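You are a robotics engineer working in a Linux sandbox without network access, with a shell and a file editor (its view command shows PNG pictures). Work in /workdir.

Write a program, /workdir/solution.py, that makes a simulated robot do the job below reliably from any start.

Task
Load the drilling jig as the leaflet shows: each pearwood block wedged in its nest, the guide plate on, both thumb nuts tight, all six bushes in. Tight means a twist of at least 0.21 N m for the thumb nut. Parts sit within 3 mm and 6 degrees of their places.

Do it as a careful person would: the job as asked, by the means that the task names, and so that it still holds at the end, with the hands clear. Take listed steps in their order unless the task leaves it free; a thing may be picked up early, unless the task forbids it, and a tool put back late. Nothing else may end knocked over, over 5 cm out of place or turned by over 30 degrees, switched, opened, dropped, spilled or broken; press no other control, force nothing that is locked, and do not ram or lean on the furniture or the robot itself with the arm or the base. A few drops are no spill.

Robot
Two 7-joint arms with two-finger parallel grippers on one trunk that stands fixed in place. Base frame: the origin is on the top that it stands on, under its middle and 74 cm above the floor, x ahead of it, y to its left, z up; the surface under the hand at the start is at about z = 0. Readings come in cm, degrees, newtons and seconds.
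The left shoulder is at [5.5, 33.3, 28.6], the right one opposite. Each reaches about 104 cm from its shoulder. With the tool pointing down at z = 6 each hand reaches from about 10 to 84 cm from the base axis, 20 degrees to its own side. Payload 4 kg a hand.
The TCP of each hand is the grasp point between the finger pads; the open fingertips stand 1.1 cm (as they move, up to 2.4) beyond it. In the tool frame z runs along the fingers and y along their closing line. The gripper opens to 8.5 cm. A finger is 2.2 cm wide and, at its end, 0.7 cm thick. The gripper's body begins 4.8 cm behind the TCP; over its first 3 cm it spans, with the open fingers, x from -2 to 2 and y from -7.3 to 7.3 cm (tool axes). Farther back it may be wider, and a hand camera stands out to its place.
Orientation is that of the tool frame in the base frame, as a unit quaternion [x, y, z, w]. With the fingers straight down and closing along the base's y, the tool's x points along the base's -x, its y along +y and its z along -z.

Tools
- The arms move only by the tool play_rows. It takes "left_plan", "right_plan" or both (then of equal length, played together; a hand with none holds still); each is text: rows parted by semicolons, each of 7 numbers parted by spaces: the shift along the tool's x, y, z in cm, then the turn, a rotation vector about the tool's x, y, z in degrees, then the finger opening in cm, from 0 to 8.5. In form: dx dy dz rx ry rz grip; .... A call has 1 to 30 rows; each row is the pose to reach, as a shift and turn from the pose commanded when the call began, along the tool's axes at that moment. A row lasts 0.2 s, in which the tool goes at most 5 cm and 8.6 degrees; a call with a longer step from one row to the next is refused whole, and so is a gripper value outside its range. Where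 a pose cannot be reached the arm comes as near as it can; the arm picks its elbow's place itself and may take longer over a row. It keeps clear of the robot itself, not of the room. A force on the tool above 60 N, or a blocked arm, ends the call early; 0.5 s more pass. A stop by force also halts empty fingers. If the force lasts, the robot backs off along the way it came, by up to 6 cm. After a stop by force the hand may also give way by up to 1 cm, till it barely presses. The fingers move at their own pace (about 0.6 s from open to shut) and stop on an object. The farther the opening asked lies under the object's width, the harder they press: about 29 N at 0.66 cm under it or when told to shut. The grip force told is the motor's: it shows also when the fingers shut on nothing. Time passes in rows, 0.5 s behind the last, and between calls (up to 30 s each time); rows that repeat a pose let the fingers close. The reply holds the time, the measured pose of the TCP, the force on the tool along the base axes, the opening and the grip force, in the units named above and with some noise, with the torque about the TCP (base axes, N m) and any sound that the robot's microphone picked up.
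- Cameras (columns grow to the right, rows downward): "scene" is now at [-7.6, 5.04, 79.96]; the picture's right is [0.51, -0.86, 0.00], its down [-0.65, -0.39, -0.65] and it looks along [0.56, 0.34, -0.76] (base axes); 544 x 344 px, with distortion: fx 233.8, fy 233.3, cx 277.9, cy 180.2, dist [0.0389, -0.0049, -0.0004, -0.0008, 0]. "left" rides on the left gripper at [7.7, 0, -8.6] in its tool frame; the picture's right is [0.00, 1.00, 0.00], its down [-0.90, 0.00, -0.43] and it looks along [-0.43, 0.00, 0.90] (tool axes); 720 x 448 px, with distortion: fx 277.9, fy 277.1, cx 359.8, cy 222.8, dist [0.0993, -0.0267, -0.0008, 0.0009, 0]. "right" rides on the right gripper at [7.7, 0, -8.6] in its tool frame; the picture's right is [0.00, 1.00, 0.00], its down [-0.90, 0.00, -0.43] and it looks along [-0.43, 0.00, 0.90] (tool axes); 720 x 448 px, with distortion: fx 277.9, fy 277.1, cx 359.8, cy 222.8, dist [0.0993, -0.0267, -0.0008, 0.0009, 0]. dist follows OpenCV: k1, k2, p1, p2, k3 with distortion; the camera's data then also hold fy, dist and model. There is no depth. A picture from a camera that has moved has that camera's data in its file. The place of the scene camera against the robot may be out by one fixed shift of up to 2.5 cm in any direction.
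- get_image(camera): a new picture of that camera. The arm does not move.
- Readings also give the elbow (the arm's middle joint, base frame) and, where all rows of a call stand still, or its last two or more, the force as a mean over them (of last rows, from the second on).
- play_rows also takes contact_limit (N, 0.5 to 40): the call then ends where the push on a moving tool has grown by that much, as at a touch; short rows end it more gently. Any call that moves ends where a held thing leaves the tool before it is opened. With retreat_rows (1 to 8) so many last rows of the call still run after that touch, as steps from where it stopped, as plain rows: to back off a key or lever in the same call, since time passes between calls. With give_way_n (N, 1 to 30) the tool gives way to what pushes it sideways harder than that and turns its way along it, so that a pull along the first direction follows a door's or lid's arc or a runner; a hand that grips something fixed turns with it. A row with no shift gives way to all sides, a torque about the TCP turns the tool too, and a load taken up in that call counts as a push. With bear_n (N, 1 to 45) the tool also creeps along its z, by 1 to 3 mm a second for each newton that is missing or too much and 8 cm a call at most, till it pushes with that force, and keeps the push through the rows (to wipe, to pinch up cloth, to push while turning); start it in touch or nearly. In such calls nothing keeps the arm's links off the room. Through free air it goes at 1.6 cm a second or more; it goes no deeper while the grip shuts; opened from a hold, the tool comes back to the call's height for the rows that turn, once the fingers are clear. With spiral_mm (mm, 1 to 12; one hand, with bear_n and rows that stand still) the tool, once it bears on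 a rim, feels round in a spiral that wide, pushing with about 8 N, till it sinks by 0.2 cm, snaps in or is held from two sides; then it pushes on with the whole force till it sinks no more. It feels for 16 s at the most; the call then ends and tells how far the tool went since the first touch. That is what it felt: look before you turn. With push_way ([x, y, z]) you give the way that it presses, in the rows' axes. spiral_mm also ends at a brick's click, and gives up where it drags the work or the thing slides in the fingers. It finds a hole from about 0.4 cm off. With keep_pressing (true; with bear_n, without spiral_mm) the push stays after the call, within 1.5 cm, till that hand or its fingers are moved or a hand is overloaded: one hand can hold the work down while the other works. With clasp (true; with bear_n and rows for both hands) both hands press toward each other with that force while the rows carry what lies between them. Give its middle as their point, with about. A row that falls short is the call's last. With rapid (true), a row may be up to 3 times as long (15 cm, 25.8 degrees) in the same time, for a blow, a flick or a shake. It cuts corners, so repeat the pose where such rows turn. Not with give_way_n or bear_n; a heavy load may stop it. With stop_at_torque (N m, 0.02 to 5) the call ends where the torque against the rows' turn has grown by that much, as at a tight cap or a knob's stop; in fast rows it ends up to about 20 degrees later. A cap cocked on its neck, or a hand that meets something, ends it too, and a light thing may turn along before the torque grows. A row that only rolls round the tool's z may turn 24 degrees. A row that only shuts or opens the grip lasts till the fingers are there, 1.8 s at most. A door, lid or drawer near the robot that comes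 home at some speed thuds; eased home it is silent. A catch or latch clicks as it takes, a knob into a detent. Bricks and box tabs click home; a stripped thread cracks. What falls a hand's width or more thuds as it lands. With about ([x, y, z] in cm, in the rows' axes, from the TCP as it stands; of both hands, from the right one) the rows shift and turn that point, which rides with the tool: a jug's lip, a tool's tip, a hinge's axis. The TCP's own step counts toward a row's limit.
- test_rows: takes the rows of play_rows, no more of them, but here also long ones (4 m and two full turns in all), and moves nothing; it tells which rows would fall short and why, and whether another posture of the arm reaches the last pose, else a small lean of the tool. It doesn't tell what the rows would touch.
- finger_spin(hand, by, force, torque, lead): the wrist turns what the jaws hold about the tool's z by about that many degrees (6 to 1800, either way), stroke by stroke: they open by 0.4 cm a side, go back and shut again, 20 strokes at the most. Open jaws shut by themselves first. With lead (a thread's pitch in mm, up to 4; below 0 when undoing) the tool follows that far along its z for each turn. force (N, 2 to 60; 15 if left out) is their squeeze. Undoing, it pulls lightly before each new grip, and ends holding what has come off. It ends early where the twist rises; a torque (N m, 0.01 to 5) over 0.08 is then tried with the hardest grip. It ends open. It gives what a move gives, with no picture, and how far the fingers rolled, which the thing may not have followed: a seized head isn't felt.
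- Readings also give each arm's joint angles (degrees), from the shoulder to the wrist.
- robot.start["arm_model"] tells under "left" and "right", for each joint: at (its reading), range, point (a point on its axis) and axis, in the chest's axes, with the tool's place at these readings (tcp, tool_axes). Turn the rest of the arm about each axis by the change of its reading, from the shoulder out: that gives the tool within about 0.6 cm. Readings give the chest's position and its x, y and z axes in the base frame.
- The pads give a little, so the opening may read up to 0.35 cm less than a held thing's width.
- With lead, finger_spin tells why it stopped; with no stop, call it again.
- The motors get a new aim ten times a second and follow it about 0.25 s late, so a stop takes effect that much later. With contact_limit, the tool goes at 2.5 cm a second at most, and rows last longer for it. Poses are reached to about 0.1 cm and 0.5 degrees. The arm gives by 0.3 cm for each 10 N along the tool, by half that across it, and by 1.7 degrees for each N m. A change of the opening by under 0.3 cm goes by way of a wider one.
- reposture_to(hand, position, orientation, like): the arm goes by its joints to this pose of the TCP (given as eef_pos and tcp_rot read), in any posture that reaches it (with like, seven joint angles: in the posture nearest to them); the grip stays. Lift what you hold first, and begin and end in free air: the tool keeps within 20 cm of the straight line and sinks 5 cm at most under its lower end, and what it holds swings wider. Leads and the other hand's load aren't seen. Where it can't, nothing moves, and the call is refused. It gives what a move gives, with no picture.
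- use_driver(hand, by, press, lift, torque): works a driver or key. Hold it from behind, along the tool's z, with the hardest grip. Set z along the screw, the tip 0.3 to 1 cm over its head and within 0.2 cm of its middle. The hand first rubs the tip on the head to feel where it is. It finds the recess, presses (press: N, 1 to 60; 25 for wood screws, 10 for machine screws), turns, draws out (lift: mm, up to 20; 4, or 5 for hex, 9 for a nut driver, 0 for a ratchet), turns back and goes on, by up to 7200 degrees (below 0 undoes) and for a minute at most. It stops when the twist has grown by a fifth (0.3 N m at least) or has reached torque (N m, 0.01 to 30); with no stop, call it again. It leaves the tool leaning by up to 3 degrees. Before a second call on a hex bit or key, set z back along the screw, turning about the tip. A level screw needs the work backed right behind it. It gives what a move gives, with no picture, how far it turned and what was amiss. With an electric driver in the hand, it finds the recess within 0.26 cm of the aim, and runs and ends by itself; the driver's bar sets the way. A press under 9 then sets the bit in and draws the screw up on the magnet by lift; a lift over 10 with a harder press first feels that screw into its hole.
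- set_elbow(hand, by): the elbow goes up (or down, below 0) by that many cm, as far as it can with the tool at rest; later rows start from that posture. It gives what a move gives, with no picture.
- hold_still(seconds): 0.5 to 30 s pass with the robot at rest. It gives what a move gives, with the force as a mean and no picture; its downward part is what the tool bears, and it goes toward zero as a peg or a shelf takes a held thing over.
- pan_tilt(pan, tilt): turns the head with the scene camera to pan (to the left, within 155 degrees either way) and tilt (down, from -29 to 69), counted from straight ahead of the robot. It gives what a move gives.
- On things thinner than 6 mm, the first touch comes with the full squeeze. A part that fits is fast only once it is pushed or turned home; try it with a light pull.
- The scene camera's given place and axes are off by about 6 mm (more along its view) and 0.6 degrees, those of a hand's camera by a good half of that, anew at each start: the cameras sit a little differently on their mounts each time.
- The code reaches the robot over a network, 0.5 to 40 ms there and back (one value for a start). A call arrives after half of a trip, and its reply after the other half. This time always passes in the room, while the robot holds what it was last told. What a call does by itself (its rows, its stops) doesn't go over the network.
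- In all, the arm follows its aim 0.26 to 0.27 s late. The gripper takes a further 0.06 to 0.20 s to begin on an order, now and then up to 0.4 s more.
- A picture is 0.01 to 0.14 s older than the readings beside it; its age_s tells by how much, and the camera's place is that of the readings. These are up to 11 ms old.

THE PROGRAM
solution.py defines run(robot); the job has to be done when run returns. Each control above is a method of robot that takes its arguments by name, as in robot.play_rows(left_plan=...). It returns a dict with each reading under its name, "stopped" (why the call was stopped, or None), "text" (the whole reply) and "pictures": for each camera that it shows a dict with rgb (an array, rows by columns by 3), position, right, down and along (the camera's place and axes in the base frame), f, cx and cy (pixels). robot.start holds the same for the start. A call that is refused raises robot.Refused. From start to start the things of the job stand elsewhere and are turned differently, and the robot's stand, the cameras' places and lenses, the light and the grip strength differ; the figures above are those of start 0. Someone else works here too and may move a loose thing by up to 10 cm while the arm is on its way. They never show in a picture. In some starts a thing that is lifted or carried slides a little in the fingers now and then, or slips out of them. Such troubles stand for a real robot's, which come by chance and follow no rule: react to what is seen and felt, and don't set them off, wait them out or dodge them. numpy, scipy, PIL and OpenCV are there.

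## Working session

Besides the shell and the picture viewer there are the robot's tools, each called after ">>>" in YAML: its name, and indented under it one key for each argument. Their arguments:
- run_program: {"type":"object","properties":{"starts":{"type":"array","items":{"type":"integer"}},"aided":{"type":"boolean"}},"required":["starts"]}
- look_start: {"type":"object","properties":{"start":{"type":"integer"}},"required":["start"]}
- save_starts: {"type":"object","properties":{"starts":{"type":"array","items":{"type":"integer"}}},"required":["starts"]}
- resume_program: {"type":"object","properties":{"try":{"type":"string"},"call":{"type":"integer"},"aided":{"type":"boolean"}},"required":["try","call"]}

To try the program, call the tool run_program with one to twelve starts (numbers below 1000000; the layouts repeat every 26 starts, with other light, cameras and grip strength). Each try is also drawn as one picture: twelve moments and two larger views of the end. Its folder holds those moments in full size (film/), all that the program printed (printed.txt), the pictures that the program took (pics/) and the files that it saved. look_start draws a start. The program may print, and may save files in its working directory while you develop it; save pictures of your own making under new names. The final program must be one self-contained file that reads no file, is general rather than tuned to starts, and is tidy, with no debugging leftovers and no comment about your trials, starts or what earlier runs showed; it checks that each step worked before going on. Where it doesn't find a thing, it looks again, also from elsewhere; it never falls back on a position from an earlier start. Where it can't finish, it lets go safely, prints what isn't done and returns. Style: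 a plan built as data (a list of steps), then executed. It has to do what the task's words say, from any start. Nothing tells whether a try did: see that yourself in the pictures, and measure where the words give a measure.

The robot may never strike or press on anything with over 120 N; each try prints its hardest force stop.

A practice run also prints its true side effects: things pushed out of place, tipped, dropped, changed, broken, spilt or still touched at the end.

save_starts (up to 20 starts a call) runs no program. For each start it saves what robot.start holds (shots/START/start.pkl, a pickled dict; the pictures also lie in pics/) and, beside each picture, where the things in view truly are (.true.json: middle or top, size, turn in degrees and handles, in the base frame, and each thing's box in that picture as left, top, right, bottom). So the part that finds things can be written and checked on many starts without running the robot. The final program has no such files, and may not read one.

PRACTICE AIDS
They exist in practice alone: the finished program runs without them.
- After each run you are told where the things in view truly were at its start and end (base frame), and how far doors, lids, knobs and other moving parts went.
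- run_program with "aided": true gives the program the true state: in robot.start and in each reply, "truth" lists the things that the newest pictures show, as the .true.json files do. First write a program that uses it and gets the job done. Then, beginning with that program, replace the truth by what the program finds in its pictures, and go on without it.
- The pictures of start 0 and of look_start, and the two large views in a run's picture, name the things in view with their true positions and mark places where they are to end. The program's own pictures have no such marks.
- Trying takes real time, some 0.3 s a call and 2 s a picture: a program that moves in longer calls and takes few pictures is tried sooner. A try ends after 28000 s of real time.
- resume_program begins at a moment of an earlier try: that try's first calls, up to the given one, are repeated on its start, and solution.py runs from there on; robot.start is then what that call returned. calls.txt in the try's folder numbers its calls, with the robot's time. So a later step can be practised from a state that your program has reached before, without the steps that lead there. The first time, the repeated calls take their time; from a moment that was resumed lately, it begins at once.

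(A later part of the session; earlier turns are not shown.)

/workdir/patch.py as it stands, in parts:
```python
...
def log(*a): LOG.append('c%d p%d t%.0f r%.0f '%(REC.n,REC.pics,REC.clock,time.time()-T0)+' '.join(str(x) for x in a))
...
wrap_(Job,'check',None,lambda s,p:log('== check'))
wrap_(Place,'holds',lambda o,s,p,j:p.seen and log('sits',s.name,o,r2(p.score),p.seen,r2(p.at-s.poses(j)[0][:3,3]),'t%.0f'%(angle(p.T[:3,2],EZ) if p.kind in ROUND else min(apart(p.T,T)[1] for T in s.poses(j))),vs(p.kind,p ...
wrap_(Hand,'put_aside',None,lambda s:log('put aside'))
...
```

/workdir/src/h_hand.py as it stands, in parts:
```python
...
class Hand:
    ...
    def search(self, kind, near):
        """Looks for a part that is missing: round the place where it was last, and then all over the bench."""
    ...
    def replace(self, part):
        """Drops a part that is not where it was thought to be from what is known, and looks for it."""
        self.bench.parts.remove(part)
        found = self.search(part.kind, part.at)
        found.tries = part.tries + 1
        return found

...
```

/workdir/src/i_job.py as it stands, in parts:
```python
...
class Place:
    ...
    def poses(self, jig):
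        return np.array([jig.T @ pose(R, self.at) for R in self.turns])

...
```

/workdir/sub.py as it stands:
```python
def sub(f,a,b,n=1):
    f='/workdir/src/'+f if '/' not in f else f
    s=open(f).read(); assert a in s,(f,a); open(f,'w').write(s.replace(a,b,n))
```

```bash
cd /workdir; grep -h pull runs/013_start*/log.txt | cut -c1-140; sed -n '/== small bush 1/,$p' runs/013_start0/log.txt | cut -c1-170 | grep -v -E "load \[0.0, 0.0, 0.0\]|picked|elbow" | head -70
```

```text
c315 p71 t440 r636   pull [(0.01, 2.5), (0.02, 0.0), (0.08, -0.8), (0.16, -1.4), (0.32, -0.4)]
c759 p139 t1367 r1677   pull [(0.0, 13.7), (0.0, 11.6), (0.0, 9.0), (0.0, 8.4), (0.01, 2.5)]
c330 p74 t452 r643   pull [(0.09, -0.3), (0.2, -0.2), (0.4, -0.4), (0.51, 0.3), (0.6, 0.2)]
c832 p179 t1448 r1810   pull [(0.0, 10.4), (0.0, 9.1), (0.01, 5.6), (0.01, 3.7), (0.07, -0.6)]
c313 p62 t428 r614   pull [(0.0, 9.9), (0.01, 3.2), (0.01, 3.5), (0.01, 0.0), (0.1, -0.9)]
c755 p132 t1377 r1706   pull [(0.0, 12.1), (0.0, 10.2), (0.0, 7.1), (0.0, 5.2), (0.0, 1.9)]
c570 p110 t751 r988   pull [(0.01, 5.8), (0.01, 2.7), (0.04, 0.9), (0.11, 0.1), (0.22, -1.0)]
c965 p167 t1620 r1943   pull [(0.0, 5.0), (0.0, 0.8), (0.14, 0.0), (0.2, -0.8), (0.3, 0.0)]
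c1123 p188 t1827 r2235   pull [(0.16, -0.6), (0.26, -0.7), (0.34, -1.0), (0.48, -0.3), (0.62, -1.0)]
c696 p131 t1294 r1595 == small bush 1
c705 p133 t1307 r1606 inspect small bush 2 [16.38, 35.38, 1.1] 0.42 err [0.08, -0.02, 0.0] tilt 0/0
c705 p133 t1307 r1606 sits small bush 1 False 0.42 269 [-17.51, -25.1, -6.05] t0 err [0.08, -0.02, 0.0] tilt 0/0
c707 p133 t1307 r1607 grip small bush lean 30>30 w 1.6 2.8 held [0.3, -0.0, 2.25] to [46.0, 34.0, 1.1]
c726 p135 t1328 r1629 let go [-0.02, 0.01, -0.0]
c737 p137 t1341 r1641 inspect small bush 2 [45.96, 34.03, 1.1] 0.46 err [0.06, 0.03, 0.0] tilt 0/0
c737 p137 t1341 r1641 sits small bush 1 False 0.46 269 [12.07, -26.45, -6.05] t0 err [0.06, 0.03, 0.0] tilt 0/0
c739 p137 t1341 r1645 grip small bush lean 0>0 w 1.6 2.8 held [0.0, 0.0, 2.69] to [33.9, 60.5, 7.1]
c752 p139 t1361 r1663 sink [-0.0, -0.01, -0.14]
c759 p139 t1367 r1677   pull [(0.0, 13.7), (0.0, 11.6), (0.0, 9.0), (0.0, 8.4), (0.01, 2.5)]
c761 p139 t1369 r1682 let go [0.05, 0.04, -0.41]
c771 p141 t1381 r1696 sits small bush 1 True 0.7 90 [0.04, -0.04, -0.12] t2 err [0.13, 0.04, 0.03] tilt 2/0
c771 p141 t1381 r1696 == small bush 2
c781 p143 t1393 r1709 inspect small bush 2 [47.01, 50.27, 1.1] 0.44 err [0.11, 0.07, 0.0] tilt 0/0
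c781 p143 t1393 r1709 sits small bush 2 False 0.44 255 [13.12, -7.71, -6.05] t0 err [0.11, 0.07, 0.0] tilt 0/0
c783 p143 t1393 r1715 grip small bush lean 0>0 w 1.6 2.8 held [0.0, 0.0, 2.69] to [33.9, 58.0, 7.1]
c802 p145 t1417 r1734 sink [0.01, 0.02, 0.76]
c803 p145 t1424 r1743   press 6 {'spiral_mm': 3} [33.91, 57.85, 9.66] [0.1, 1.4, 0.9] ): it sank and bears again, or is held from two sides; the comm []
c805 p145 t1426 r1746 let go [0.03, -0.01, -0.16]
c814 p147 t1436 r1755 sits small bush 2 True 0.61 90 [0.01, 0.02, -0.15] t2 err [0.1, 0.1, 0.0] tilt 2/0
c814 p147 t1436 r1755 == small bush 3
c821 p149 t1446 r1767 inspect small bush 2 [36.5, 24.87, 1.1] 0.52 err [0.1, 0.07, 0.0] tilt 0/0
c821 p149 t1446 r1767 sits small bush 3 False 0.52 235 [2.6, -29.2, -6.05] t0 err [0.1, 0.07, 0.0] tilt 0/0
c823 p149 t1446 r1770 grip small bush lean 0>0 w 1.6 2.8 held [-0.6, 0.0, 2.69] to [33.9, 54.1, 7.2]
c844 p151 t1475 r1797 sink [-0.01, -0.02, 0.75]
c845 p151 t1482 r1809   press 6 {'spiral_mm': 3} [34.35, 54.49, 9.76] [-1.1, 0.4, 0.8] ): it sank and bears again, or is held from two sides; the comm []
c847 p151 t1484 r1812 let go [0.01, -0.01, -0.17]
c856 p153 t1495 r1823 sits small bush 3 True 0.59 93 [0.03, 0.05, -0.11] t3 err [0.12, 0.12, 0.04] tilt 3/0
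c856 p153 t1495 r1823 == small bush 4
c865 p155 t1507 r1836 inspect small bush 2 [24.97, 51.29, 1.1] 0.51 err [0.07, 0.09, -0.0] tilt 180/180
c865 p155 t1507 r1836 sits small bush 4 False 0.51 304 [-8.92, -0.28, -6.05] t180 err [0.07, 0.09, -0.0] tilt 180/180
c867 p155 t1507 r1838 grip small bush lean 50>40 w 1.6 2.8 held [-0.3, 0.0, 1.97] to [15.5, 73.5, 1.4]
c883 p157 t1537 r1866 let go [0.05, 0.09, -0.12]
c904 p162 t1562 r1894 inspect small bush 5 [15.65, 73.41, 0.79] 0.4 err [0.15, 0.01, -0.01] tilt 90/90
c904 p162 t1562 r1894 sits small bush 4 False 0.4 304 [-18.24, 21.83, -6.36] t90 err [0.15, 0.01, -0.01] tilt 90/90
c906 p162 t1562 r1895 grip small bush lean 0>0 w 1.6 2.8 held [0.6, 0.0, 1.92] to [15.5, 74.0, 0.8]
c918 p164 t1579 r1911 load [-0.01, 0.0, 0.1] [-0.0, 7.9, 0.0] err [0.11, -0.04, -0.11] tilt 98/90
c920 p164 t1582 r1915 let go [0.04, 0.05, -0.12]
c940 p169 t1605 r1943 inspect small bush 5 [15.57, 73.9, 0.8] 0.35 err [0.07, -0.1, -0.0] tilt 90/90
c940 p169 t1605 r1943 sits small bush 4 False 0.35 304 [-18.32, 22.32, -6.35] t90 err [0.07, -0.1, -0.0] tilt 90/90
c942 p169 t1605 r1944 grip small bush lean 0>0 w 1.6 2.8 held [0.6, -0.0, 1.92] to [15.5, 74.0, 0.8]
c954 p171 t1622 r1963 load [0.0, 0.0, 0.12] [-0.0, 7.8, 0.0] err [0.08, -0.07, -0.12] tilt 98/90
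c956 p171 t1625 r1967 let go [0.05, -0.05, -0.11]
c975 p176 t1648 r1996 inspect small bush 5 [15.59, 73.85, 0.8] 0.4 err [0.09, -0.05, -0.0] tilt 90/90
c975 p176 t1648 r1996 sits small bush 4 False 0.4 304 [-18.31, 22.27, -6.35] t90 err [0.09, -0.05, -0.0] tilt 90/90
c977 p176 t1648 r1997 grip small bush lean 0>0 w 1.6 2.8 held [0.6, 0.0, 1.92] to [15.5, 74.0, 0.8]
c995 p178 t1670 r2025 let go [0.06, -0.03, -0.02]
c1014 p183 t1693 r2054 inspect small bush 5 [15.56, 74.02, 0.79] 0.34 err [0.06, 0.02, -0.01] tilt 90/90
c1014 p183 t1693 r2054 sits small bush 4 False 0.34 304 [-18.33, 22.45, -6.36] t90 err [0.06, 0.02, -0.01] tilt 90/90
c1016 p183 t1693 r2055 grip small bush lean 0>0 w 1.6 2.8 held [0.6, 0.0, 1.92] to [15.5, 74.0, 0.8]
c1033 p185 t1713 r2078 load [0.0, 0.0, 0.09] [0.0, 7.8, -0.0] err [0.18, -0.13, -0.08] tilt 98/90
c1035 p185 t1716 r2081 let go [0.03, 0.01, -0.14]
c1055 p190 t1739 r2109 inspect small bush 5 [15.57, 73.98, 0.79] 0.4 err [0.17, -0.02, -0.01] tilt 90/90
c1055 p190 t1739 r2109 sits small bush 4 False 0.4 304 [-18.32, 22.41, -6.36] t90 err [0.17, -0.02, -0.01] tilt 90/90
c1057 p190 t1739 r2110 grip small bush lean 0>0 w 1.6 2.8 held [0.6, 0.0, 1.92] to [15.5, 74.0, 0.8]
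c1076 p192 t1761 r2136 load [-0.01, 0.0, -0.05] [-0.0, 7.9, 0.0] err [0.11, -0.01, -0.02] tilt 98/90
c1078 p192 t1764 r2141 let go [-0.05, 0.03, 0.02]
c1098 p197 t1789 r2174 inspect small bush 5 [15.45, 73.8, 0.8] 0.37 err [0.15, -0.1, -0.0] tilt 90/90
c1098 p197 t1789 r2174 sits small bush 4 False 0.37 304 [-18.44, 22.22, -6.35] t90 err [0.15, -0.1, -0.0] tilt 90/90
c1100 p197 t1789 r2176 grip small bush lean 0>0 w 1.6 2.8 held [0.6, 0.0, 1.92] to [15.5, 74.0, 0.8]
c1112 p199 t1805 r2194 load [0.0, 0.0, 0.13] [0.0, 7.8, -0.0] err [0.05, -0.11, -0.15] tilt 98/90
c1114 p199 t1808 r2197 let go [0.03, -0.04, -0.13]
c1133 p204 t1830 r2225 inspect small bush 5 [15.53, 73.87, 0.8] 0.37 err [0.13, -0.03, -0.0] tilt 90/90
c1133 p204 t1830 r2225 sits small bush 4 False 0.37 304 [-18.37, 22.29, -6.35] t90 err [0.13, -0.03, -0.0] tilt 90/90
c1135 p204 t1830 r2226 grip small bush lean 0>0 w 1.6 2.8 held [0.6, 0.0, 1.92] to [15.5, 74.0, 0.8]
c1151 p206 t1850 r2247 load [-0.0, 0.0, 0.04] [-0.0, 7.8, 0.0] err [0.13, -0.08, -0.07] tilt 98/89
c1153 p206 t1852 r2250 let go [-0.04, -0.06, -0.06]
c1172 p211 t1876 r2277 inspect small bush 5 [15.46, 73.77, 0.8] 0.38 err [0.16, -0.03, -0.0] tilt 90/90
c1172 p211 t1876 r2277 sits small bush 4 False 0.38 304 [-18.44, 22.19, -6.35] t90 err [0.16, -0.03, -0.0] tilt 90/90
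c1174 p211 t1876 r2278 grip small bush lean 0>0 w 1.6 2.8 held [0.6, 0.0, 1.92] to [15.5, 74.0, 0.8]
```

```bash
cd /workdir; python3 - <<'E'
from sub import sub
sub('./patch.py',"lambda o,s,p,j:p.seen and log(","lambda o,s,p,j:p.seen and np.linalg.norm(p.at-s.poses(j)[0][:3,3])<1.5 and log(")
E
cat > lg.sh <<'E'
# usage: lg.sh run 'from' ['to']
sed -n "/$2/,${3:+/$3/}${3:-\$}p" runs/$1/log.txt 2>/dev/null
E
cat > lg.py <<'E'
import sys,re
run=sys.argv[1];a=sys.argv[2] if len(sys.argv)>2 else '';b=sys.argv[3] if len(sys.argv)>3 else None;n=int(sys.argv[4]) if len(sys.argv)>4 else 60
on=False;out=[]
for l in open(f'/workdir/runs/{run}/log.txt'):
    if on and b and re.search(b,l): break
    if re.search(a,l): on=True
    if not on or re.search(r'load \[-?0.0, -?0.0, -?0.0\] \[-?0.0, -?0.0|picked|elbow|pull',l): continue
    m=re.search(r'sits .* False .*? \[(.*?)\]',l)
    if m and max(abs(float(x)) for x in m.group(1).split(','))>1.5: continue
    l=re.sub(r' t\d+ r\d+','',l.rstrip(),count=1).replace(', ',',').replace("stopped in row","row").replace('(left hand): the force on the tool changed by as much as was asked','contact').replace("{'spiral_mm': 3}",'spiral').replace('; the commanded pose now lies on the row\'s line','')
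    out.append(l[:150])
print('\n'.join(out[:n]))
E
python3 lg.py 013_start3 '== block 1' '== block 2'; python3 lg.py 013_start3 '== small bush 1' '== small bush 2';  python3 lg.py 013_start3 '== large bush 1' xx 75
```

```text
c76 p31 == block 1
c92 p36 inspect block 0 [34.48,70.84,2.25] 0.58 err [-1.72,-8.36,-0.05] tilt 90/90
c92 p36 search block [34.47506104 70.84424868  2.25000688]
c113 p43 inspect block 2 [25.68,75.1,2.25] 0.58 err [-0.02,0.0,-0.05] tilt 90/90
c113 p43 found [25.68,75.1,2.25]
c119 p45 inspect block 2 [25.66,75.1,2.25] 0.58 err [-0.04,0.0,-0.05] tilt 90/90
c121 p45 grip block lean 0>0 w 2.6 3.8 held [-0.0,0.0,3.61] to [33.0,54.4,3.4]
c133 p46   ! go the block is not between the fingers as it should be
c134 p46 search block [32.83029327 54.21390082 11.91983418]
c172 p56 inspect block 5 [32.62,56.67,3.73] 0.34 err [-0.08,-0.03,0.03] tilt 19/20
c172 p56 found [32.62,56.67,3.73]
c180 p58 inspect block 2 [36.13,79.12,2.25] 0.52 err [-0.07,-0.08,-0.05] tilt 90/90
c182 p58 grip block lean 0>0 w 4.5 5.7 held [1.5,-0.0,3.39] to [33.0,54.4,3.4]
c195 p59   ! go the block is not between the fingers as it should be
c196 p59 search block [36.27270882 79.15647441 11.90187865]
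c220 p66 inspect block 2 [44.3,80.09,1.3] 0.57 err [-0.1,-0.01,0.0] tilt 0/0
c220 p66 found [44.3,80.09,1.3]
c241 p71 inspect block 5 [32.64,56.67,3.8] 0.36 err [-0.06,-0.03,0.1] tilt 20/20
c243 p71 grip block lean 21>50 w 4.5 5.7 held [-0.3,-0.0,1.62] to [27.0,69.5,2.2]
c263 p73 load [-0.03,0.0,-0.01] [0.0,8.0,0.0] err [-0.03,0.05,0.01] tilt 82/90
c269 p73 let go [0.05,0.25,0.72]
c274 p73   unreachable [44.3,80.1,9.5] [51.0,61.0,9.0,0.0,0.0,90.0] left hand would fall short: row 1 (row 1: joint 6 at its end (1 is at the shoulder
c275 p73   unreachable [44.3,80.1,9.4] [51.0,61.0,9.0,0.0,0.0,-50.0] left hand would fall short: row 1 (row 1: joint 6 at its end (1 is at the shoulde
c275 p73   ! inspect a place cannot be looked at
c277 p73   unreachable [44.3,80.1,9.6] [51.0,61.0,10.0,0.0,0.0,-123.0] left hand would fall short: row 1 (row 1: joint 6 at its end (1 is at the shoul
c282 p74 inspect block 1 [44.33,80.02,1.3] 0.5 err [-0.07,-0.08,-0.0] tilt 0/0
c284 p74 grip block lean 50>40 w 4.5 5.7 held [-0.6,0.0,1.74] to [36.5,70.5,2.2]
c303 p76 let go [0.01,0.09,0.06]
c314 p78 inspect block 2 [6.23,74.14,1.3] 0.61 err [-0.07,-0.06,0.0] tilt 0/0
c316 p78 grip block lean 40>50 w 4.5 5.7 held [0.6,-0.0,1.77] to [10.0,75.0,2.2]
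c332 p80 let go [0.0,0.03,0.02]
c342 p82 inspect block 2 [9.98,75.04,2.25] 0.51 err [-0.12,-0.06,-0.05] tilt 90/90
c344 p82 grip block lean 0>0 w 2.6 3.8 held [0.0,0.0,3.61] to [33.0,54.4,3.4]
c364 p84 sink [0.03,-0.0,0.02]
c367 p84 let go [-0.0,-0.04,0.03]
c380 p86 sits block 1 True 0.66 157 [-0.02,-0.07,0.1] t2 err [-0.01,-0.13,0.05] tilt 89/90
c909 p160 == small bush 1
c914 p161   unreachable [48.7,26.7,16.0] [-8.0,43.0,16.0,0.0,0.0,-63.0] left hand would fall short: row 15,16,17,18,19,20,21,22,23,24 (row 15: joint 5
c921 p162   ! go the arm fell short
c921 p162   ! inspect the arm fell short
c928 p163   unreachable [48.7,26.7,16.0] [-8.0,43.0,16.0,0.0,0.0,103.0] left hand would fall short: row 20,21,22,23,24 (row 20: joint 6,7 at its end (
c939 p165   unreachable [48.7,26.5,16.0] [-9.0,43.0,16.0,0.0,0.0,113.0] left hand would fall short: row 13,14,15,16,17,18,19 (row 13: joint 6,7 at its
c939 p165 inspect small bush 3 [48.71,26.68,1.1] 0.49 err [-0.09,-0.02,0.0] tilt 0/0
c941 p165 grip small bush lean 0>0 w 1.6 2.8 held [-0.0,-0.0,2.69] to [33.7,50.4,7.1]
c958 p167 sink [0.03,-0.0,-0.18]
c967 p167 let go [0.13,0.02,-0.46]
c977 p169 sits small bush 1 True 0.69 88 [0.06,0.04,-0.08] t1 err [-0.04,0.03,0.07] tilt 1/0
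c1088 p185 == large bush 1
c1094 p186   unreachable [14.3,18.3,7.9] [-61.0,25.0,8.0,0.0,16.0,117.0] left hand would fall short: row 14,15,16,17,18,19,20,21,22 (row 14: the arm w
c1094 p186 inspect large bush 1 [13.39,19.93,1.16] 0.43 err [-0.11,0.03,0.06] tilt 25/0
c1096 p186 grip large bush lean 25>0 w 3.0 4.2 held [0.0,0.0,2.61] to [33.7,54.4,7.1]
c1111 p188 load [0.0,0.0,0.33] [-0.0,-7.9,-0.0] err [-0.27,-0.13,-0.43] tilt 8/25
c1116 p188 sink [-0.02,-0.02,0.34]
c1125 p188 let go [0.03,0.05,-0.51]
c1134 p190 sits large bush 1 False 0.45 210 [-0.19,-0.18,0.23] t13 err [-0.19,-0.04,-0.22] tilt 13/24
c1140 p192 sits large bush 1 False 0.41 417 [-0.17,-0.22,0.17] t11 err [-0.18,-0.08,-0.28] tilt 11/24
c1149 p194   unreachable [33.6,54.3,14.2] [38.0,35.0,14.0,0.0,0.0,113.0] left hand would fall short: row 4,5,6,7,8,9 (row 4: joint 6,7 at its end (1 i
c1155 p196 inspect large bush 0 [33.7,54.44,7.15] 0.43 err [-0.0,0.14,-0.45] tilt 0/24
c1155 p196 search large bush [33.69553427 54.43938438  7.14998669]
c1168 p200   unreachable [33.7,54.4,15.0] [38.0,35.0,15.0,0.0,0.0,130.0] left hand would fall short: row 3,4,5,6,7,8,9,10 (row 3: joint 6,7 at its end
c1169 p200   unreachable [36.6,60.3,11.2] [42.0,41.0,11.0,0.0,0.0,70.0] left hand would fall short: row 4 (row 4: joint 6,7 at its end (1 is at the sh
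c1183 p204 inspect large bush 0 [36.59,60.28,2.16] 0.25 err [2.89,5.98,-5.44] tilt 94/22
c1190 p206   unreachable [36.7,57.8,13.0] [39.0,35.0,13.0,0.0,-8.0,140.0] left hand would fall short: row 5,6,7,8,9,10,11,12,13,14 (row 5: joint 6,7 a
c1196 p208 inspect large bush 0 [36.8,58.43,5.55] 0.17 err [3.1,4.13,-2.05] tilt 94/22
c1201 p209   unreachable [29.6,61.2,11.2] [50.0,37.0,11.0,0.0,0.0,90.0] left hand would fall short: row 23,24 (row 23: joint 6,7 at its end (1 is at t
c1209 p211   unreachable [30.2,60.6,11.2] [49.0,37.0,11.0,0.0,0.0,120.0] left hand would fall short: row 13,14,15,16,17,18,19 (row 13: joint 6,7 at it
c1209 p211 inspect large bush 0 [29.59,61.2,1.5] 0.15 err [-4.11,6.9,-6.1] tilt 90/22
c1222 p215   unreachable [36.0,52.6,13.7] [33.0,31.0,14.0,-0.0,-8.0,140.0] left hand would fall short: row 8,9,10,11,12,13,14,15,16 (row 8: joint 6,7 
c1222 p215 inspect large bush 0 [37.19,53.55,6.06] 0.13 err [3.49,-0.75,-1.54] tilt 90/22
c1271 p238   unreachable [35.6,61.8,11.2] [44.0,41.0,11.0,0.0,0.0,90.0] left hand would fall short: row 22,23,24 (row 22: joint 6,7 at its end (1 is a
c1282 p241 inspect large bush 0 [35.59,61.82,1.15] 0.16 err [1.89,7.52,-6.45] tilt 90/22
c1295 p245   unreachable [36.7,57.0,13.9] [38.0,39.0,14.0,0.0,0.0,120.0] left hand would fall short: row 13,14,15,16,17,18,19 (row 13: joint 6,7 at it
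c1295 p245 inspect large bush 0 [36.64,56.48,7.41] 0.13 err [2.94,2.18,-0.19] tilt 90/22
c1295 p245   ! search a large bush is nowhere to be seen
c1297 p245   unreachable [41.2,51.0,11.2] [27.0,40.0,11.0,0.0,0.0,137.0] left hand would fall short: row 12,13,14,15,16,17,18,19,20,21 (row 12: joint 
c1301 p246 inspect large bush 1 [41.13,50.95,1.1] 0.46 err [-0.17,-0.05,0.0] tilt 0/0
c1303 p246 grip large bush lean 0>0 w 3.0 4.2 held [0.0,0.0,2.61] to [33.7,54.4,7.1]
c1313 p247   ! go row 3 contact,as far along as th
c1313 p247 put aside
c1320 p249 let go [-6.63,15.09,-6.02]
c1332 p251 inspect large bush 2 [27.0,69.46,1.1] 0.51 err [-0.1,-0.04,0.0] tilt 0/0
c1334 p251 grip large bush lean 0>0 w 3.0 4.2 held [0.0,0.0,2.61] to [33.7,54.4,7.1]
c1348 p252   ! go row 4 contact,as far along as th
c1348 p252 put aside
c1355 p254 let go [-6.76,15.13,-6.07]
c1364 p255   unreachable [26.9,69.6,7.6] [60.0,42.0,8.0,0.0,0.0,70.0] left hand would fall short: row 21 (row 21: joint 7 at its end (1 is at the shou
c1364 p255 inspect large bush 1 [26.87,69.64,1.1] 0.45 err [-0.13,0.04,-0.0] tilt 0/0
c1366 p255 grip large bush lean 0>0 w 3.0 4.2 held [0.0,-0.0,2.61] to [33.7,54.4,7.1]
c1386 p257 sink [0.1,0.05,1.32]
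c1387 p257   press 6 spiral [34.07,54.62,10.99] [-0.5,0.6,7.8]  []
c1387 p257 put aside
c1395 p259 let go [-6.65,15.02,-6.21]
c1407 p261 inspect large bush 2 [26.92,69.33,1.2] 0.5 err [-0.08,-0.07,0.1] tilt 3/0
c1409 p261 grip large bush lean 3>0 w 3.0 4.2 held [0.0,0.0,2.61] to [33.7,54.4,7.1]
c1428 p263 sink [-0.09,0.06,0.85]
c1429 p263   press 6 spiral [33.95,54.52,10.61] [0.2,1.1,6.3]  []
c1429 p263 put aside
c1437 p265 let go [-6.62,15.07,-6.01]
c1450 p267 inspect large bush 2 [27.1,69.58,1.1] 0.5 err [-0.1,-0.02,0.0] tilt 0/0
c1452 p267 grip large bush lean 0>0 w 3.0 4.2 held [0.0,0.0,2.61] to [33.7,54.4,7.1]
c1472 p269 sink [0.04,-0.06,0.7]
c1473 p269   press 6 spiral [34.02,54.49,10.46] [-0.2,1.9,5.4]  []
c1473 p269 put aside
c1481 p271 let go [-6.75,15.09,-6.29]
c1487 p271   unreachable [26.9,69.5,7.8] [60.0,42.0,8.0,0.0,0.0,70.0] left hand would fall short: row 11 (row 11: joint 6,7 at its end (1 is at the sh
c1491 p272 inspect large bush 1 [26.85,69.69,1.1] 0.47 err [-0.15,-0.01,-0.0] tilt 0/0
c1493 p272 grip large bush lean 0>0 w 3.0 4.2 held [0.0,0.0,2.61] to [33.7,54.4,7.1]
c1511 p274 sink [0.02,0.1,1.36]
c1512 p274   press 6 spiral [33.7,54.79,11.1] [-1.2,1.5,4.1]  []
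c1512 p274 put aside
c1520 p276 let go [-6.79,15.01,-6.2]
c1531 p278 inspect large bush 2 [26.85,69.31,1.1] 0.46 err [-0.05,-0.09,0.0] tilt 0/0
c1533 p278 grip large bush lean 0>0 w 3.0 4.2 held [0.0,-0.0,2.61] to [33.7,54.4,7.1]
c1553 p280 sink [0.09,0.09,0.69]
c1554 p280   press 6 spiral [33.83,54.85,10.47] [-2.0,-1.1,5.7]  []
c1556 p280 let go [0.15,0.42,0.67]
c1565 p282 sits large bush 1 True 0.53 220 [0.1,0.02,0.15] t2 err [-0.1,-0.04,0.3] tilt 2/0
c1565 p282 == large bush 2
c1566 p282 search large bush None
c1629 p309 inspect large bush 0 [36.44,53.16,2.3] 0.28 err [2.54,-1.34,-4.7] tilt 90/0
c1647 p314 inspect large bush 0 [34.97,30.11,2.3] 0.23 err [1.07,-24.39,-4.7] tilt 90/0
c1660 p318   unreachable [32.9,61.6,14.3] [47.0,35.0,14.0,0.0,-8.0,140.0] left hand would fall short: row 7,8,9,10,11,12,13,14,15,16 (row 7: joint 6,7
```

```bash
cd /workdir; ls; wc -l src/*.py patch.py; cat mk.sh; cat src/a_geom.py src/b_models.py
```

```text
base.py
dev.py
e1.py
e2.py
e3.py
ex1.py
ex2.py
ex3.py
ex4.py
ex5.py
ex6.py
grid.py
lg.py
lg.sh
mk.sh
patch.py
pics
runs
shots
solution.py
src
start0
sub.py
t1.py
t10.py
t11.py
t12.py
t13.py
t2.py
t3.py
t4.py
t5.py
t6.py
t7.py
t8.py
t9.py
tab.py
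tri0.py
v
  203 src/a_geom.py
  180 src/b_models.py
  179 src/c_fit.py
  272 src/d_find.py
  150 src/e_arm.py
  163 src/f_bench.py
  152 src/g_grasp.py
  246 src/h_hand.py
  329 src/i_job.py
   77 patch.py
 1951 total
cd /workdir; cat src/[a-z]_*.py ${1-patch.py} > solution.py; python3 -c "import solution"
import itertools
from dataclasses import dataclass
from functools import cached_property, lru_cache

import cv2
import numpy as np
from scipy import fft, ndimage
from scipy.spatial.transform import Rotation

# ---------------------------------------------------------------- geometry

EX, EY, EZ = np.eye(3)


def unit(v):
    return v / np.maximum(np.linalg.norm(v, axis=-1, keepdims=True), 1e-9)


def turn(axis, degrees):
    return cv2.Rodrigues(unit(np.asarray(axis, float)) * np.radians(degrees))[0]


def rotvec(R):
    return Rotation.from_matrix(R).as_rotvec(degrees=True)


def pose(R=np.eye(3), t=(0, 0, 0)):
    T = np.eye(4)
    T[:3, :3], T[:3, 3] = R, t
    return T


def inverse(T):
    return pose(T[:3, :3].T, -T[:3, :3].T @ T[:3, 3])


def carry(T, points):
    return np.asarray(points, float) @ T[:3, :3].T + T[:3, 3]


def shifted(T, by):
    return pose(T[:3, :3], T[:3, 3] + by)


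def raised(T, by):
    return shifted(T, by * EZ)


def nudged(T, step):
    """T shifted by step[:3] and turned about its own origin by step[3:] (radians)."""
    return pose(cv2.Rodrigues(np.array(step[3:6]))[0] @ T[:3, :3], T[:3, 3] + step[:3])


def angle(a, b):
    return np.degrees(np.arccos(np.clip(unit(a) @ unit(b), -1, 1)))


def bearing(v):
    return np.degrees(np.arctan2(v[1], v[0]))


def apart(A, B):
    """The distance and the angle between two poses."""
    return np.linalg.norm(A[:3, 3] - B[:3, 3]), np.linalg.norm(rotvec(A[:3, :3].T @ B[:3, :3]))


def wrap(degrees, period=360):
    return (degrees + period / 2) % period - period / 2


def swing(a, b):
    """The smallest turn that takes direction a to direction b."""
    axis = np.cross(a, b)
    if np.linalg.norm(axis) < 1e-9:
        axis = np.cross(a, EX if abs(a[0]) < 0.9 else EY)
    return turn(axis, angle(a, b))


def rectangle(x0, x1, y0, y1, z):
    return np.array([(x0, y0, z), (x1, y0, z), (x1, y1, z), (x0, y1, z)], float)


class Shape:
    """A solid made of boxes and upright cylinders, with the edges that a camera sees on it."""

    def __init__(self, spacing=0.3):
        self.spacing = spacing
        self.boxes, self.rods = np.zeros((0, 6)), np.zeros((0, 5))
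        self.points, self.tangents = np.zeros((0, 3)), np.zeros((0, 3))
        self.skin = np.zeros((0, 3))

    def add_edge(self, points, tangents):
        self.points = np.vstack([self.points, points])
        self.tangents = np.vstack([self.tangents, tangents])

    def line(self, a, b):
        n = max(1, round(np.linalg.norm(b - a) / self.spacing))
        self.add_edge(a + np.outer((np.arange(n) + 0.5) / n, b - a), np.tile(unit(b - a), (n, 1)))

    def loft(self, *loops):
        """Edges round each loop of corners, and from each loop to the next."""
        for loop in loops:
            for a, b in zip(loop, np.roll(loop, 1, axis=0)):
                self.line(a, b)
        for lower, upper in zip(loops, loops[1:]):
            for a, b in zip(lower, upper):
                self.line(a, b)

    def ring(self, x, y, z, radius):
        n = max(8, round(2 * np.pi * radius / self.spacing))
        a = np.arange(n) * 2 * np.pi / n
        self.add_edge(np.c_[x + radius * np.cos(a), y + radius * np.sin(a), np.full(n, z)],
                      np.c_[-np.sin(a), np.cos(a), np.zeros(n)])

    def box(self, x0, x1, y0, y1, z0, z1, edges=True):
        low, high = np.sort([(x0, y0, z0), (x1, y1, z1)], axis=0)
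        self.boxes = np.vstack([self.boxes, np.r_[(low + high) / 2, (high - low) / 2]])
        if edges:
            self.loft(rectangle(x0, x1, y0, y1, z0), rectangle(x0, x1, y0, y1, z1))

    def rod(self, x, y, radius, z0, z1, rims=(True, True)):
        self.rods = np.vstack([self.rods, (x, y, (z0 + z1) / 2, radius, (z1 - z0) / 2)])
        for z, shown in zip((z0, z1), rims):
            if shown:
                self.ring(x, y, z, radius)

    def finish(self, gap=0.35):
        """Covers the surface with points, for clearance checks."""
        def steps(half):
            return np.linspace(-half, half, int(2 * half / gap) + 2)
        skin = []
        for box in self.boxes:
            grid = np.stack(np.meshgrid(*map(steps, box[3:])), -1).reshape(-1, 3)
            skin.append(box[:3] + grid[(np.abs(grid) > box[3:] - 1e-6).any(axis=1)])
        for x, y, z, radius, half in self.rods:
            for r in np.linspace(radius, 0, int(radius / gap) + 2):
                a, h = np.meshgrid(np.linspace(0, 2 * np.pi, int(7 * r / gap) + 4, endpoint=False),
                                   steps(half) if r == radius else (-half, half))
                skin.append(np.c_[x + r * np.cos(a.ravel()), y + r * np.sin(a.ravel()), z + h.ravel()])
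        self.skin = np.vstack(skin)
        self.radius = np.linalg.norm(self.skin, axis=1).max()
        return self

    @cached_property
    def corners(self):
        """For each box and cylinder, points whose hull it is."""
        cube = np.array(list(itertools.product((-1, 1), repeat=3)))
        drum = np.array([turn(EZ, yaw)[:, 0] + (0, 0, z) for yaw in range(0, 360, 20) for z in (-1, 1)])
        return ([box[:3] + cube * box[3:] for box in self.boxes]
                + [rod[:3] + drum * rod[[3, 3, 4]] for rod in self.rods])

    def depth(self, R):
        """How far the solid reaches below its origin when it is turned by R."""
        return -(self.skin @ R[2]).min()

    def outline(self, eye):
        """Edge points and their tangents, with the cylinders' limbs as seen from eye."""
        points, tangents = [self.points], [self.tangents]
        for x, y, z, radius, half in self.rods:
            away = np.hypot(eye[0] - x, eye[1] - y)
            if away > radius:
                n = max(1, round(2 * half / self.spacing))
                heights = z + half * ((2 * np.arange(n) + 1) / n - 1)
                for side in (-1, 1):
                    a = np.arctan2(eye[1] - y, eye[0] - x) + side * np.arccos(radius / away)
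                    points.append(np.c_[np.full(n, x + radius * np.cos(a)), np.full(n, y + radius * np.sin(a)), heights])
                    tangents.append(np.tile(EZ, (n, 1)))
        return np.vstack(points), np.vstack(tangents)

    def hides(self, points, eye, grow):
        """Which of the points the solid, grown by so much, hides from eye."""
        ray = eye - points
        ray = np.where(np.abs(ray) < 1e-9, 1e-9, ray)[:, None]
        hidden = np.zeros(len(points), bool)
        if len(self.boxes):
            middle = (self.boxes[:, :3] - points[:, None]) / ray
            half = (self.boxes[:, 3:] + grow) / np.abs(ray)
            hidden |= (np.maximum((middle - half).max(2), 0) < np.minimum((middle + half).min(2), 1)).any(1)
        if len(self.rods):
            to = self.rods[:, :3] - points[:, None]
            length = (ray[..., :2] ** 2).sum(2)
            middle = (to[..., :2] * ray[..., :2]).sum(2) / length
            square = middle ** 2 - ((to[..., :2] ** 2).sum(2) - (self.rods[:, 3] + grow) ** 2) / length
            half = np.sqrt(np.maximum(square, 0))
            level, rise = to[..., 2] / ray[..., 2], (self.rods[:, 4] + grow) / np.abs(ray[..., 2])
            enter = np.maximum(np.maximum(middle - half, level - rise), 0)
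            hidden |= (enter < np.minimum(np.minimum(middle + half, level + rise), 1)).any(1)
        return hidden

    def distance(self, points):
        """Signed distance of each point from the solid."""
        def gap(q):
            return np.sqrt((np.maximum(q, 0) ** 2).sum(2)) + np.minimum(q.max(2), 0)
        best = np.full(len(points), np.inf)
        if len(self.boxes):
            best = gap(np.abs(points[:, None] - self.boxes[:, :3]) - self.boxes[:, 3:]).min(1)
        if len(self.rods):
            to = points[:, None] - self.rods[:, :3]
            q = np.stack([np.hypot(to[..., 0], to[..., 1]), np.abs(to[..., 2])], 2) - self.rods[:, 3:]
            best = np.minimum(best, gap(q).min(1))
        return best


# ---------------------------------------------------------------- the kit and the hand (cm)

# The jig's frame lies on the bench midway between the studs; x points away from the label.
STUD_Y, SHOULDER_Z, STUD_TOP = 14.0, 6.05, 8.1
POCKET_X = (-3.98, 1.57)
NESTS = ((8.5, 1.35, 1.2), (3.2, 2.3, 3.1), (-3.2, 2.3, 3.1), (-8.5, 1.35, 1.2))    # y, half width, floor
NEST_DEPTH, BLOCK_TOP = 1.2, 5.7
SMALL_HOLES, LARGE_HOLES = (4.45, 1.95, -1.95, -4.45), (8.5, -8.5)


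def jig_shape():
    s = Shape(0.5)
    s.box(-5.9, 3.4, -16.5, 16.5, 0, 0.8, edges=False)
    s.loft(rectangle(-5.9, 3.4, -16.5, 16.5, 0.8))
    x0, x1 = POCKET_X
    for y, half, floor in NESTS:
        outer, rim = (-4.72, 2.33, y - half - 0.68, y + half + 0.68), floor + NEST_DEPTH
        s.box(*outer, 0.7, floor, edges=False)
        s.box(outer[0], x0, *outer[2:], 0.7, rim, edges=False)
        s.box(x1, outer[1], *outer[2:], 0.7, rim, edges=False)
        s.box(*outer[:3], y - half, 0.7, rim, edges=False)
        s.box(*outer[:2], y + half, outer[3], 0.7, rim, edges=False)
        s.loft(rectangle(*outer, 0.8), rectangle(*outer, rim))
        s.loft(rectangle(x0, x1, y - half, y + half, rim))
    for y in (STUD_Y, -STUD_Y):
        s.rod(0, y, 0.9, 0.8, SHOULDER_Z, rims=(False, True))
        s.rod(0, y, 0.4, SHOULDER_Z, STUD_TOP, rims=(False, False))
    return s.finish()


def plate_shape():
    s = Shape(0.3)
    s.box(-1.9, 1.9, -15.8, 15.8, -0.5, 0.5)
    for holes, radius in ((SMALL_HOLES, 0.53), (LARGE_HOLES, 1.13), ((STUD_Y, -STUD_Y), 0.48)):
        for y in holes:
            s.ring(0, y, 0.5, radius)
    return s.finish()


def board_shape(length, width, height, pegs=()):
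    s = Shape(0.4)
    s.box(-length / 2, length / 2, -width / 2, width / 2, 0, height, edges=False)
    s.loft(rectangle(-length / 2, length / 2, -width / 2, width / 2, height))
    for x, y in pegs:
        s.rod(x, y, 0.8, height, height + 0.45, rims=(False, False))
        s.rod(x, y, 0.35, height, height + 1.4, rims=(False, False))
    return s.finish()


def stand_shape():
    """The plate's rest, about the middle of the plate that lies on it."""
    s = Shape()
    s.box(-0.8, 0.8, -11, 11, -1.7, -1.2, edges=False)
    for y in (-11, 11):
        s.box(-2.7, 2.7, y - 0.7, y + 0.7, -1.7, -0.5, edges=False)
    return s.finish()


def leaflet_shape():
    """An easel about the middle of its front edge; x points to its back."""
    s = Shape(0.8)
    for z in np.arange(0, 26.5, 1.5):
        s.box((z + 1.5) * 0.57, z * 0.57 + 2.5, -20.8, 20.8, z, z + 1.5, edges=False)
    s.box(0.3, 19.3, -20.8, 20.8, 0, 0.1, edges=False)
    s.line(np.array([0, -21, 0.1]), np.array([0, 21, 0.1]))
    for y in (-21, 21):
        s.line(np.array([0, y, 0.1]), np.array([19.3, y, 0.1]))
        s.line(np.array([0, y, 0.1]), np.array([15.1, y, 26.5]))
    return s.finish(0.5)


def headed_shape(head, head_height, shank, shank_height, bore):
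    """A bush or a nut about its middle, with z toward the head."""
    s = Shape(0.2)
    top = (head_height + shank_height) / 2
    s.rod(0, 0, head, top - head_height, top)
    s.rod(0, 0, shank, -top, top - head_height, rims=(True, False))
    s.ring(0, 0, top, bore)
    s.ring(0, 0, -top, bore)
    return s.finish()


def block_shape():
    s = Shape(0.3)
    s.box(-2.25, 2.25, -2.25, 2.25, -1.3, 1.3)
    return s.finish()


def wedge_shape():
    """The wedge about its middle: x across its thickness, z toward its head."""
    s = Shape(0.2)
    s.box(-0.5, 0.5, -1.2, 1.2, -1.5, 2.0, edges=False)
    s.box(-0.3, 0.3, -1.2, 1.2, -2.0, -1.4, edges=False)
    s.loft(rectangle(-0.3, 0.3, -1.2, 1.2, -2.0), rectangle(-0.5, 0.5, -1.2, 1.2, -1.5),
           rectangle(-0.5, 0.5, -1.2, 1.2, 2.0))
    return s.finish()


def foot_shape():
    s = Shape()
    s.rod(0, 0, 5.4, 0, 8, rims=(False, False))
    return s.finish(1.0)


SHAPES = {
    'jig': jig_shape(), 'plate': plate_shape(), 'block': block_shape(), 'wedge': wedge_shape(),
    'small bush': headed_shape(0.8, 1.2, 0.5, 1.0, 0.25),
    'large bush': headed_shape(1.5, 1.2, 1.1, 1.0, 0.9),
    'nut': headed_shape(1.4, 1.0, 0.9, 0.5, 0.45),
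    'nut board': board_shape(19, 10, 1.8, pegs=((7.1, 2.5), (7.1, -2.5))),
    'slot board': board_shape(8.8, 8.2, 1.8), 'stand': stand_shape(), 'leaflet': leaflet_shape(), 'foot': foot_shape(),
}
KIT = {'block': 4, 'wedge': 4, 'nut': 2, 'large bush': 2, 'small bush': 4}
ROUND = ('nut', 'small bush', 'large bush')

AXES = [sign * axis for axis in (EZ, EX, EY) for sign in (1, -1)]
ROUND_RESTS = [EZ, -EZ] + [turn(EZ, yaw)[:, 0] for yaw in range(0, 360, 5)]
RESTS = {'block': AXES, 'wedge': AXES, 'plate': AXES[:2],    # which of a part's directions may point up at rest
         'nut': ROUND_RESTS, 'small bush': ROUND_RESTS, 'large bush': ROUND_RESTS}


def fingertip(opening):
    """How far the fingertips stand beyond the TCP."""
    return np.sqrt(5.71 ** 2 - (opening / 2 - 0.5) ** 2) - 3.28


def hand_shape(opening, with_camera=True):
    s = Shape()
    tip, gap = fingertip(opening), opening / 2
    for side in (-1, 1):
        for half, y0, y1, z0, z1 in ((1.1, gap, gap + 0.7, tip - 3.8, tip),
                                     (0.8, gap + 0.7, gap + 1.3, tip - 3.8, tip - 0.55),
                                     (1.4, gap, gap + 1.9, tip - 4.4, tip - 3.7),
                                     (1.5, gap, gap + 3.3, tip - 5.6, tip - 4.3),
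                                     (1.9, max(gap - 2.6, 0), max(gap + 3.3, 4.8), -7, tip - 5.6),
                                     (1.9, 0, max(gap + 3.3, 6.5), -9.4, -4.9)):
            s.box(-half, half, side * y0, side * y1, z0, z1, edges=False)
    if with_camera:
        s.box(-5.4, 3.8, -3.8, 3.8, -14, -8.4, edges=False)
        s.box(3.8, 10.1, -1.5, 1.5, -14, -8.4, edges=False)
        s.box(-4.7, 8.5, -4.7, 4.7, -32, -13, edges=False)
    return s


@lru_cache(maxsize=None)
def hand_skin(opening):
    """Points on the hand, in the tool's frame: the farther from the fingertips, the coarser and the farther out."""
    skins = []
    for box in hand_shape(opening).boxes:
        back = fingertip(opening) - box[2] - box[5]
        piece = Shape()
        piece.boxes = (box + np.r_[0, 0, 0, 1, 1, 1] * 0.04 * max(back - 1, 0))[None]
        skins.append(piece.finish(0.3 + 0.1 * back).skin)
    return np.vstack(skins)


MOUNT = pose(turn(EY, -25.5) @ turn(EZ, 90), (7.7, 0, -8.68))    # the camera in the tool's frame


class Thing:
    def __init__(self, kind, T, shape=None):
        self.kind, self.T, self.shape = kind, T, shape or SHAPES[kind]
        self.score, self.seen = 0.0, 0    # how well, and at how many edge points, the pictures bear it out
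        self.tries, self.place = 0, None

    @property
    def at(self):
        return self.T[:3, 3]

    def skin(self):
        return carry(self.T, self.shape.skin)

    def distance(self, points):
        return self.shape.distance(carry(inverse(self.T), points))

    def hides(self, points, eye, grow):
        back = inverse(self.T)
        return self.shape.hides(carry(back, points), carry(back, eye), grow)
```

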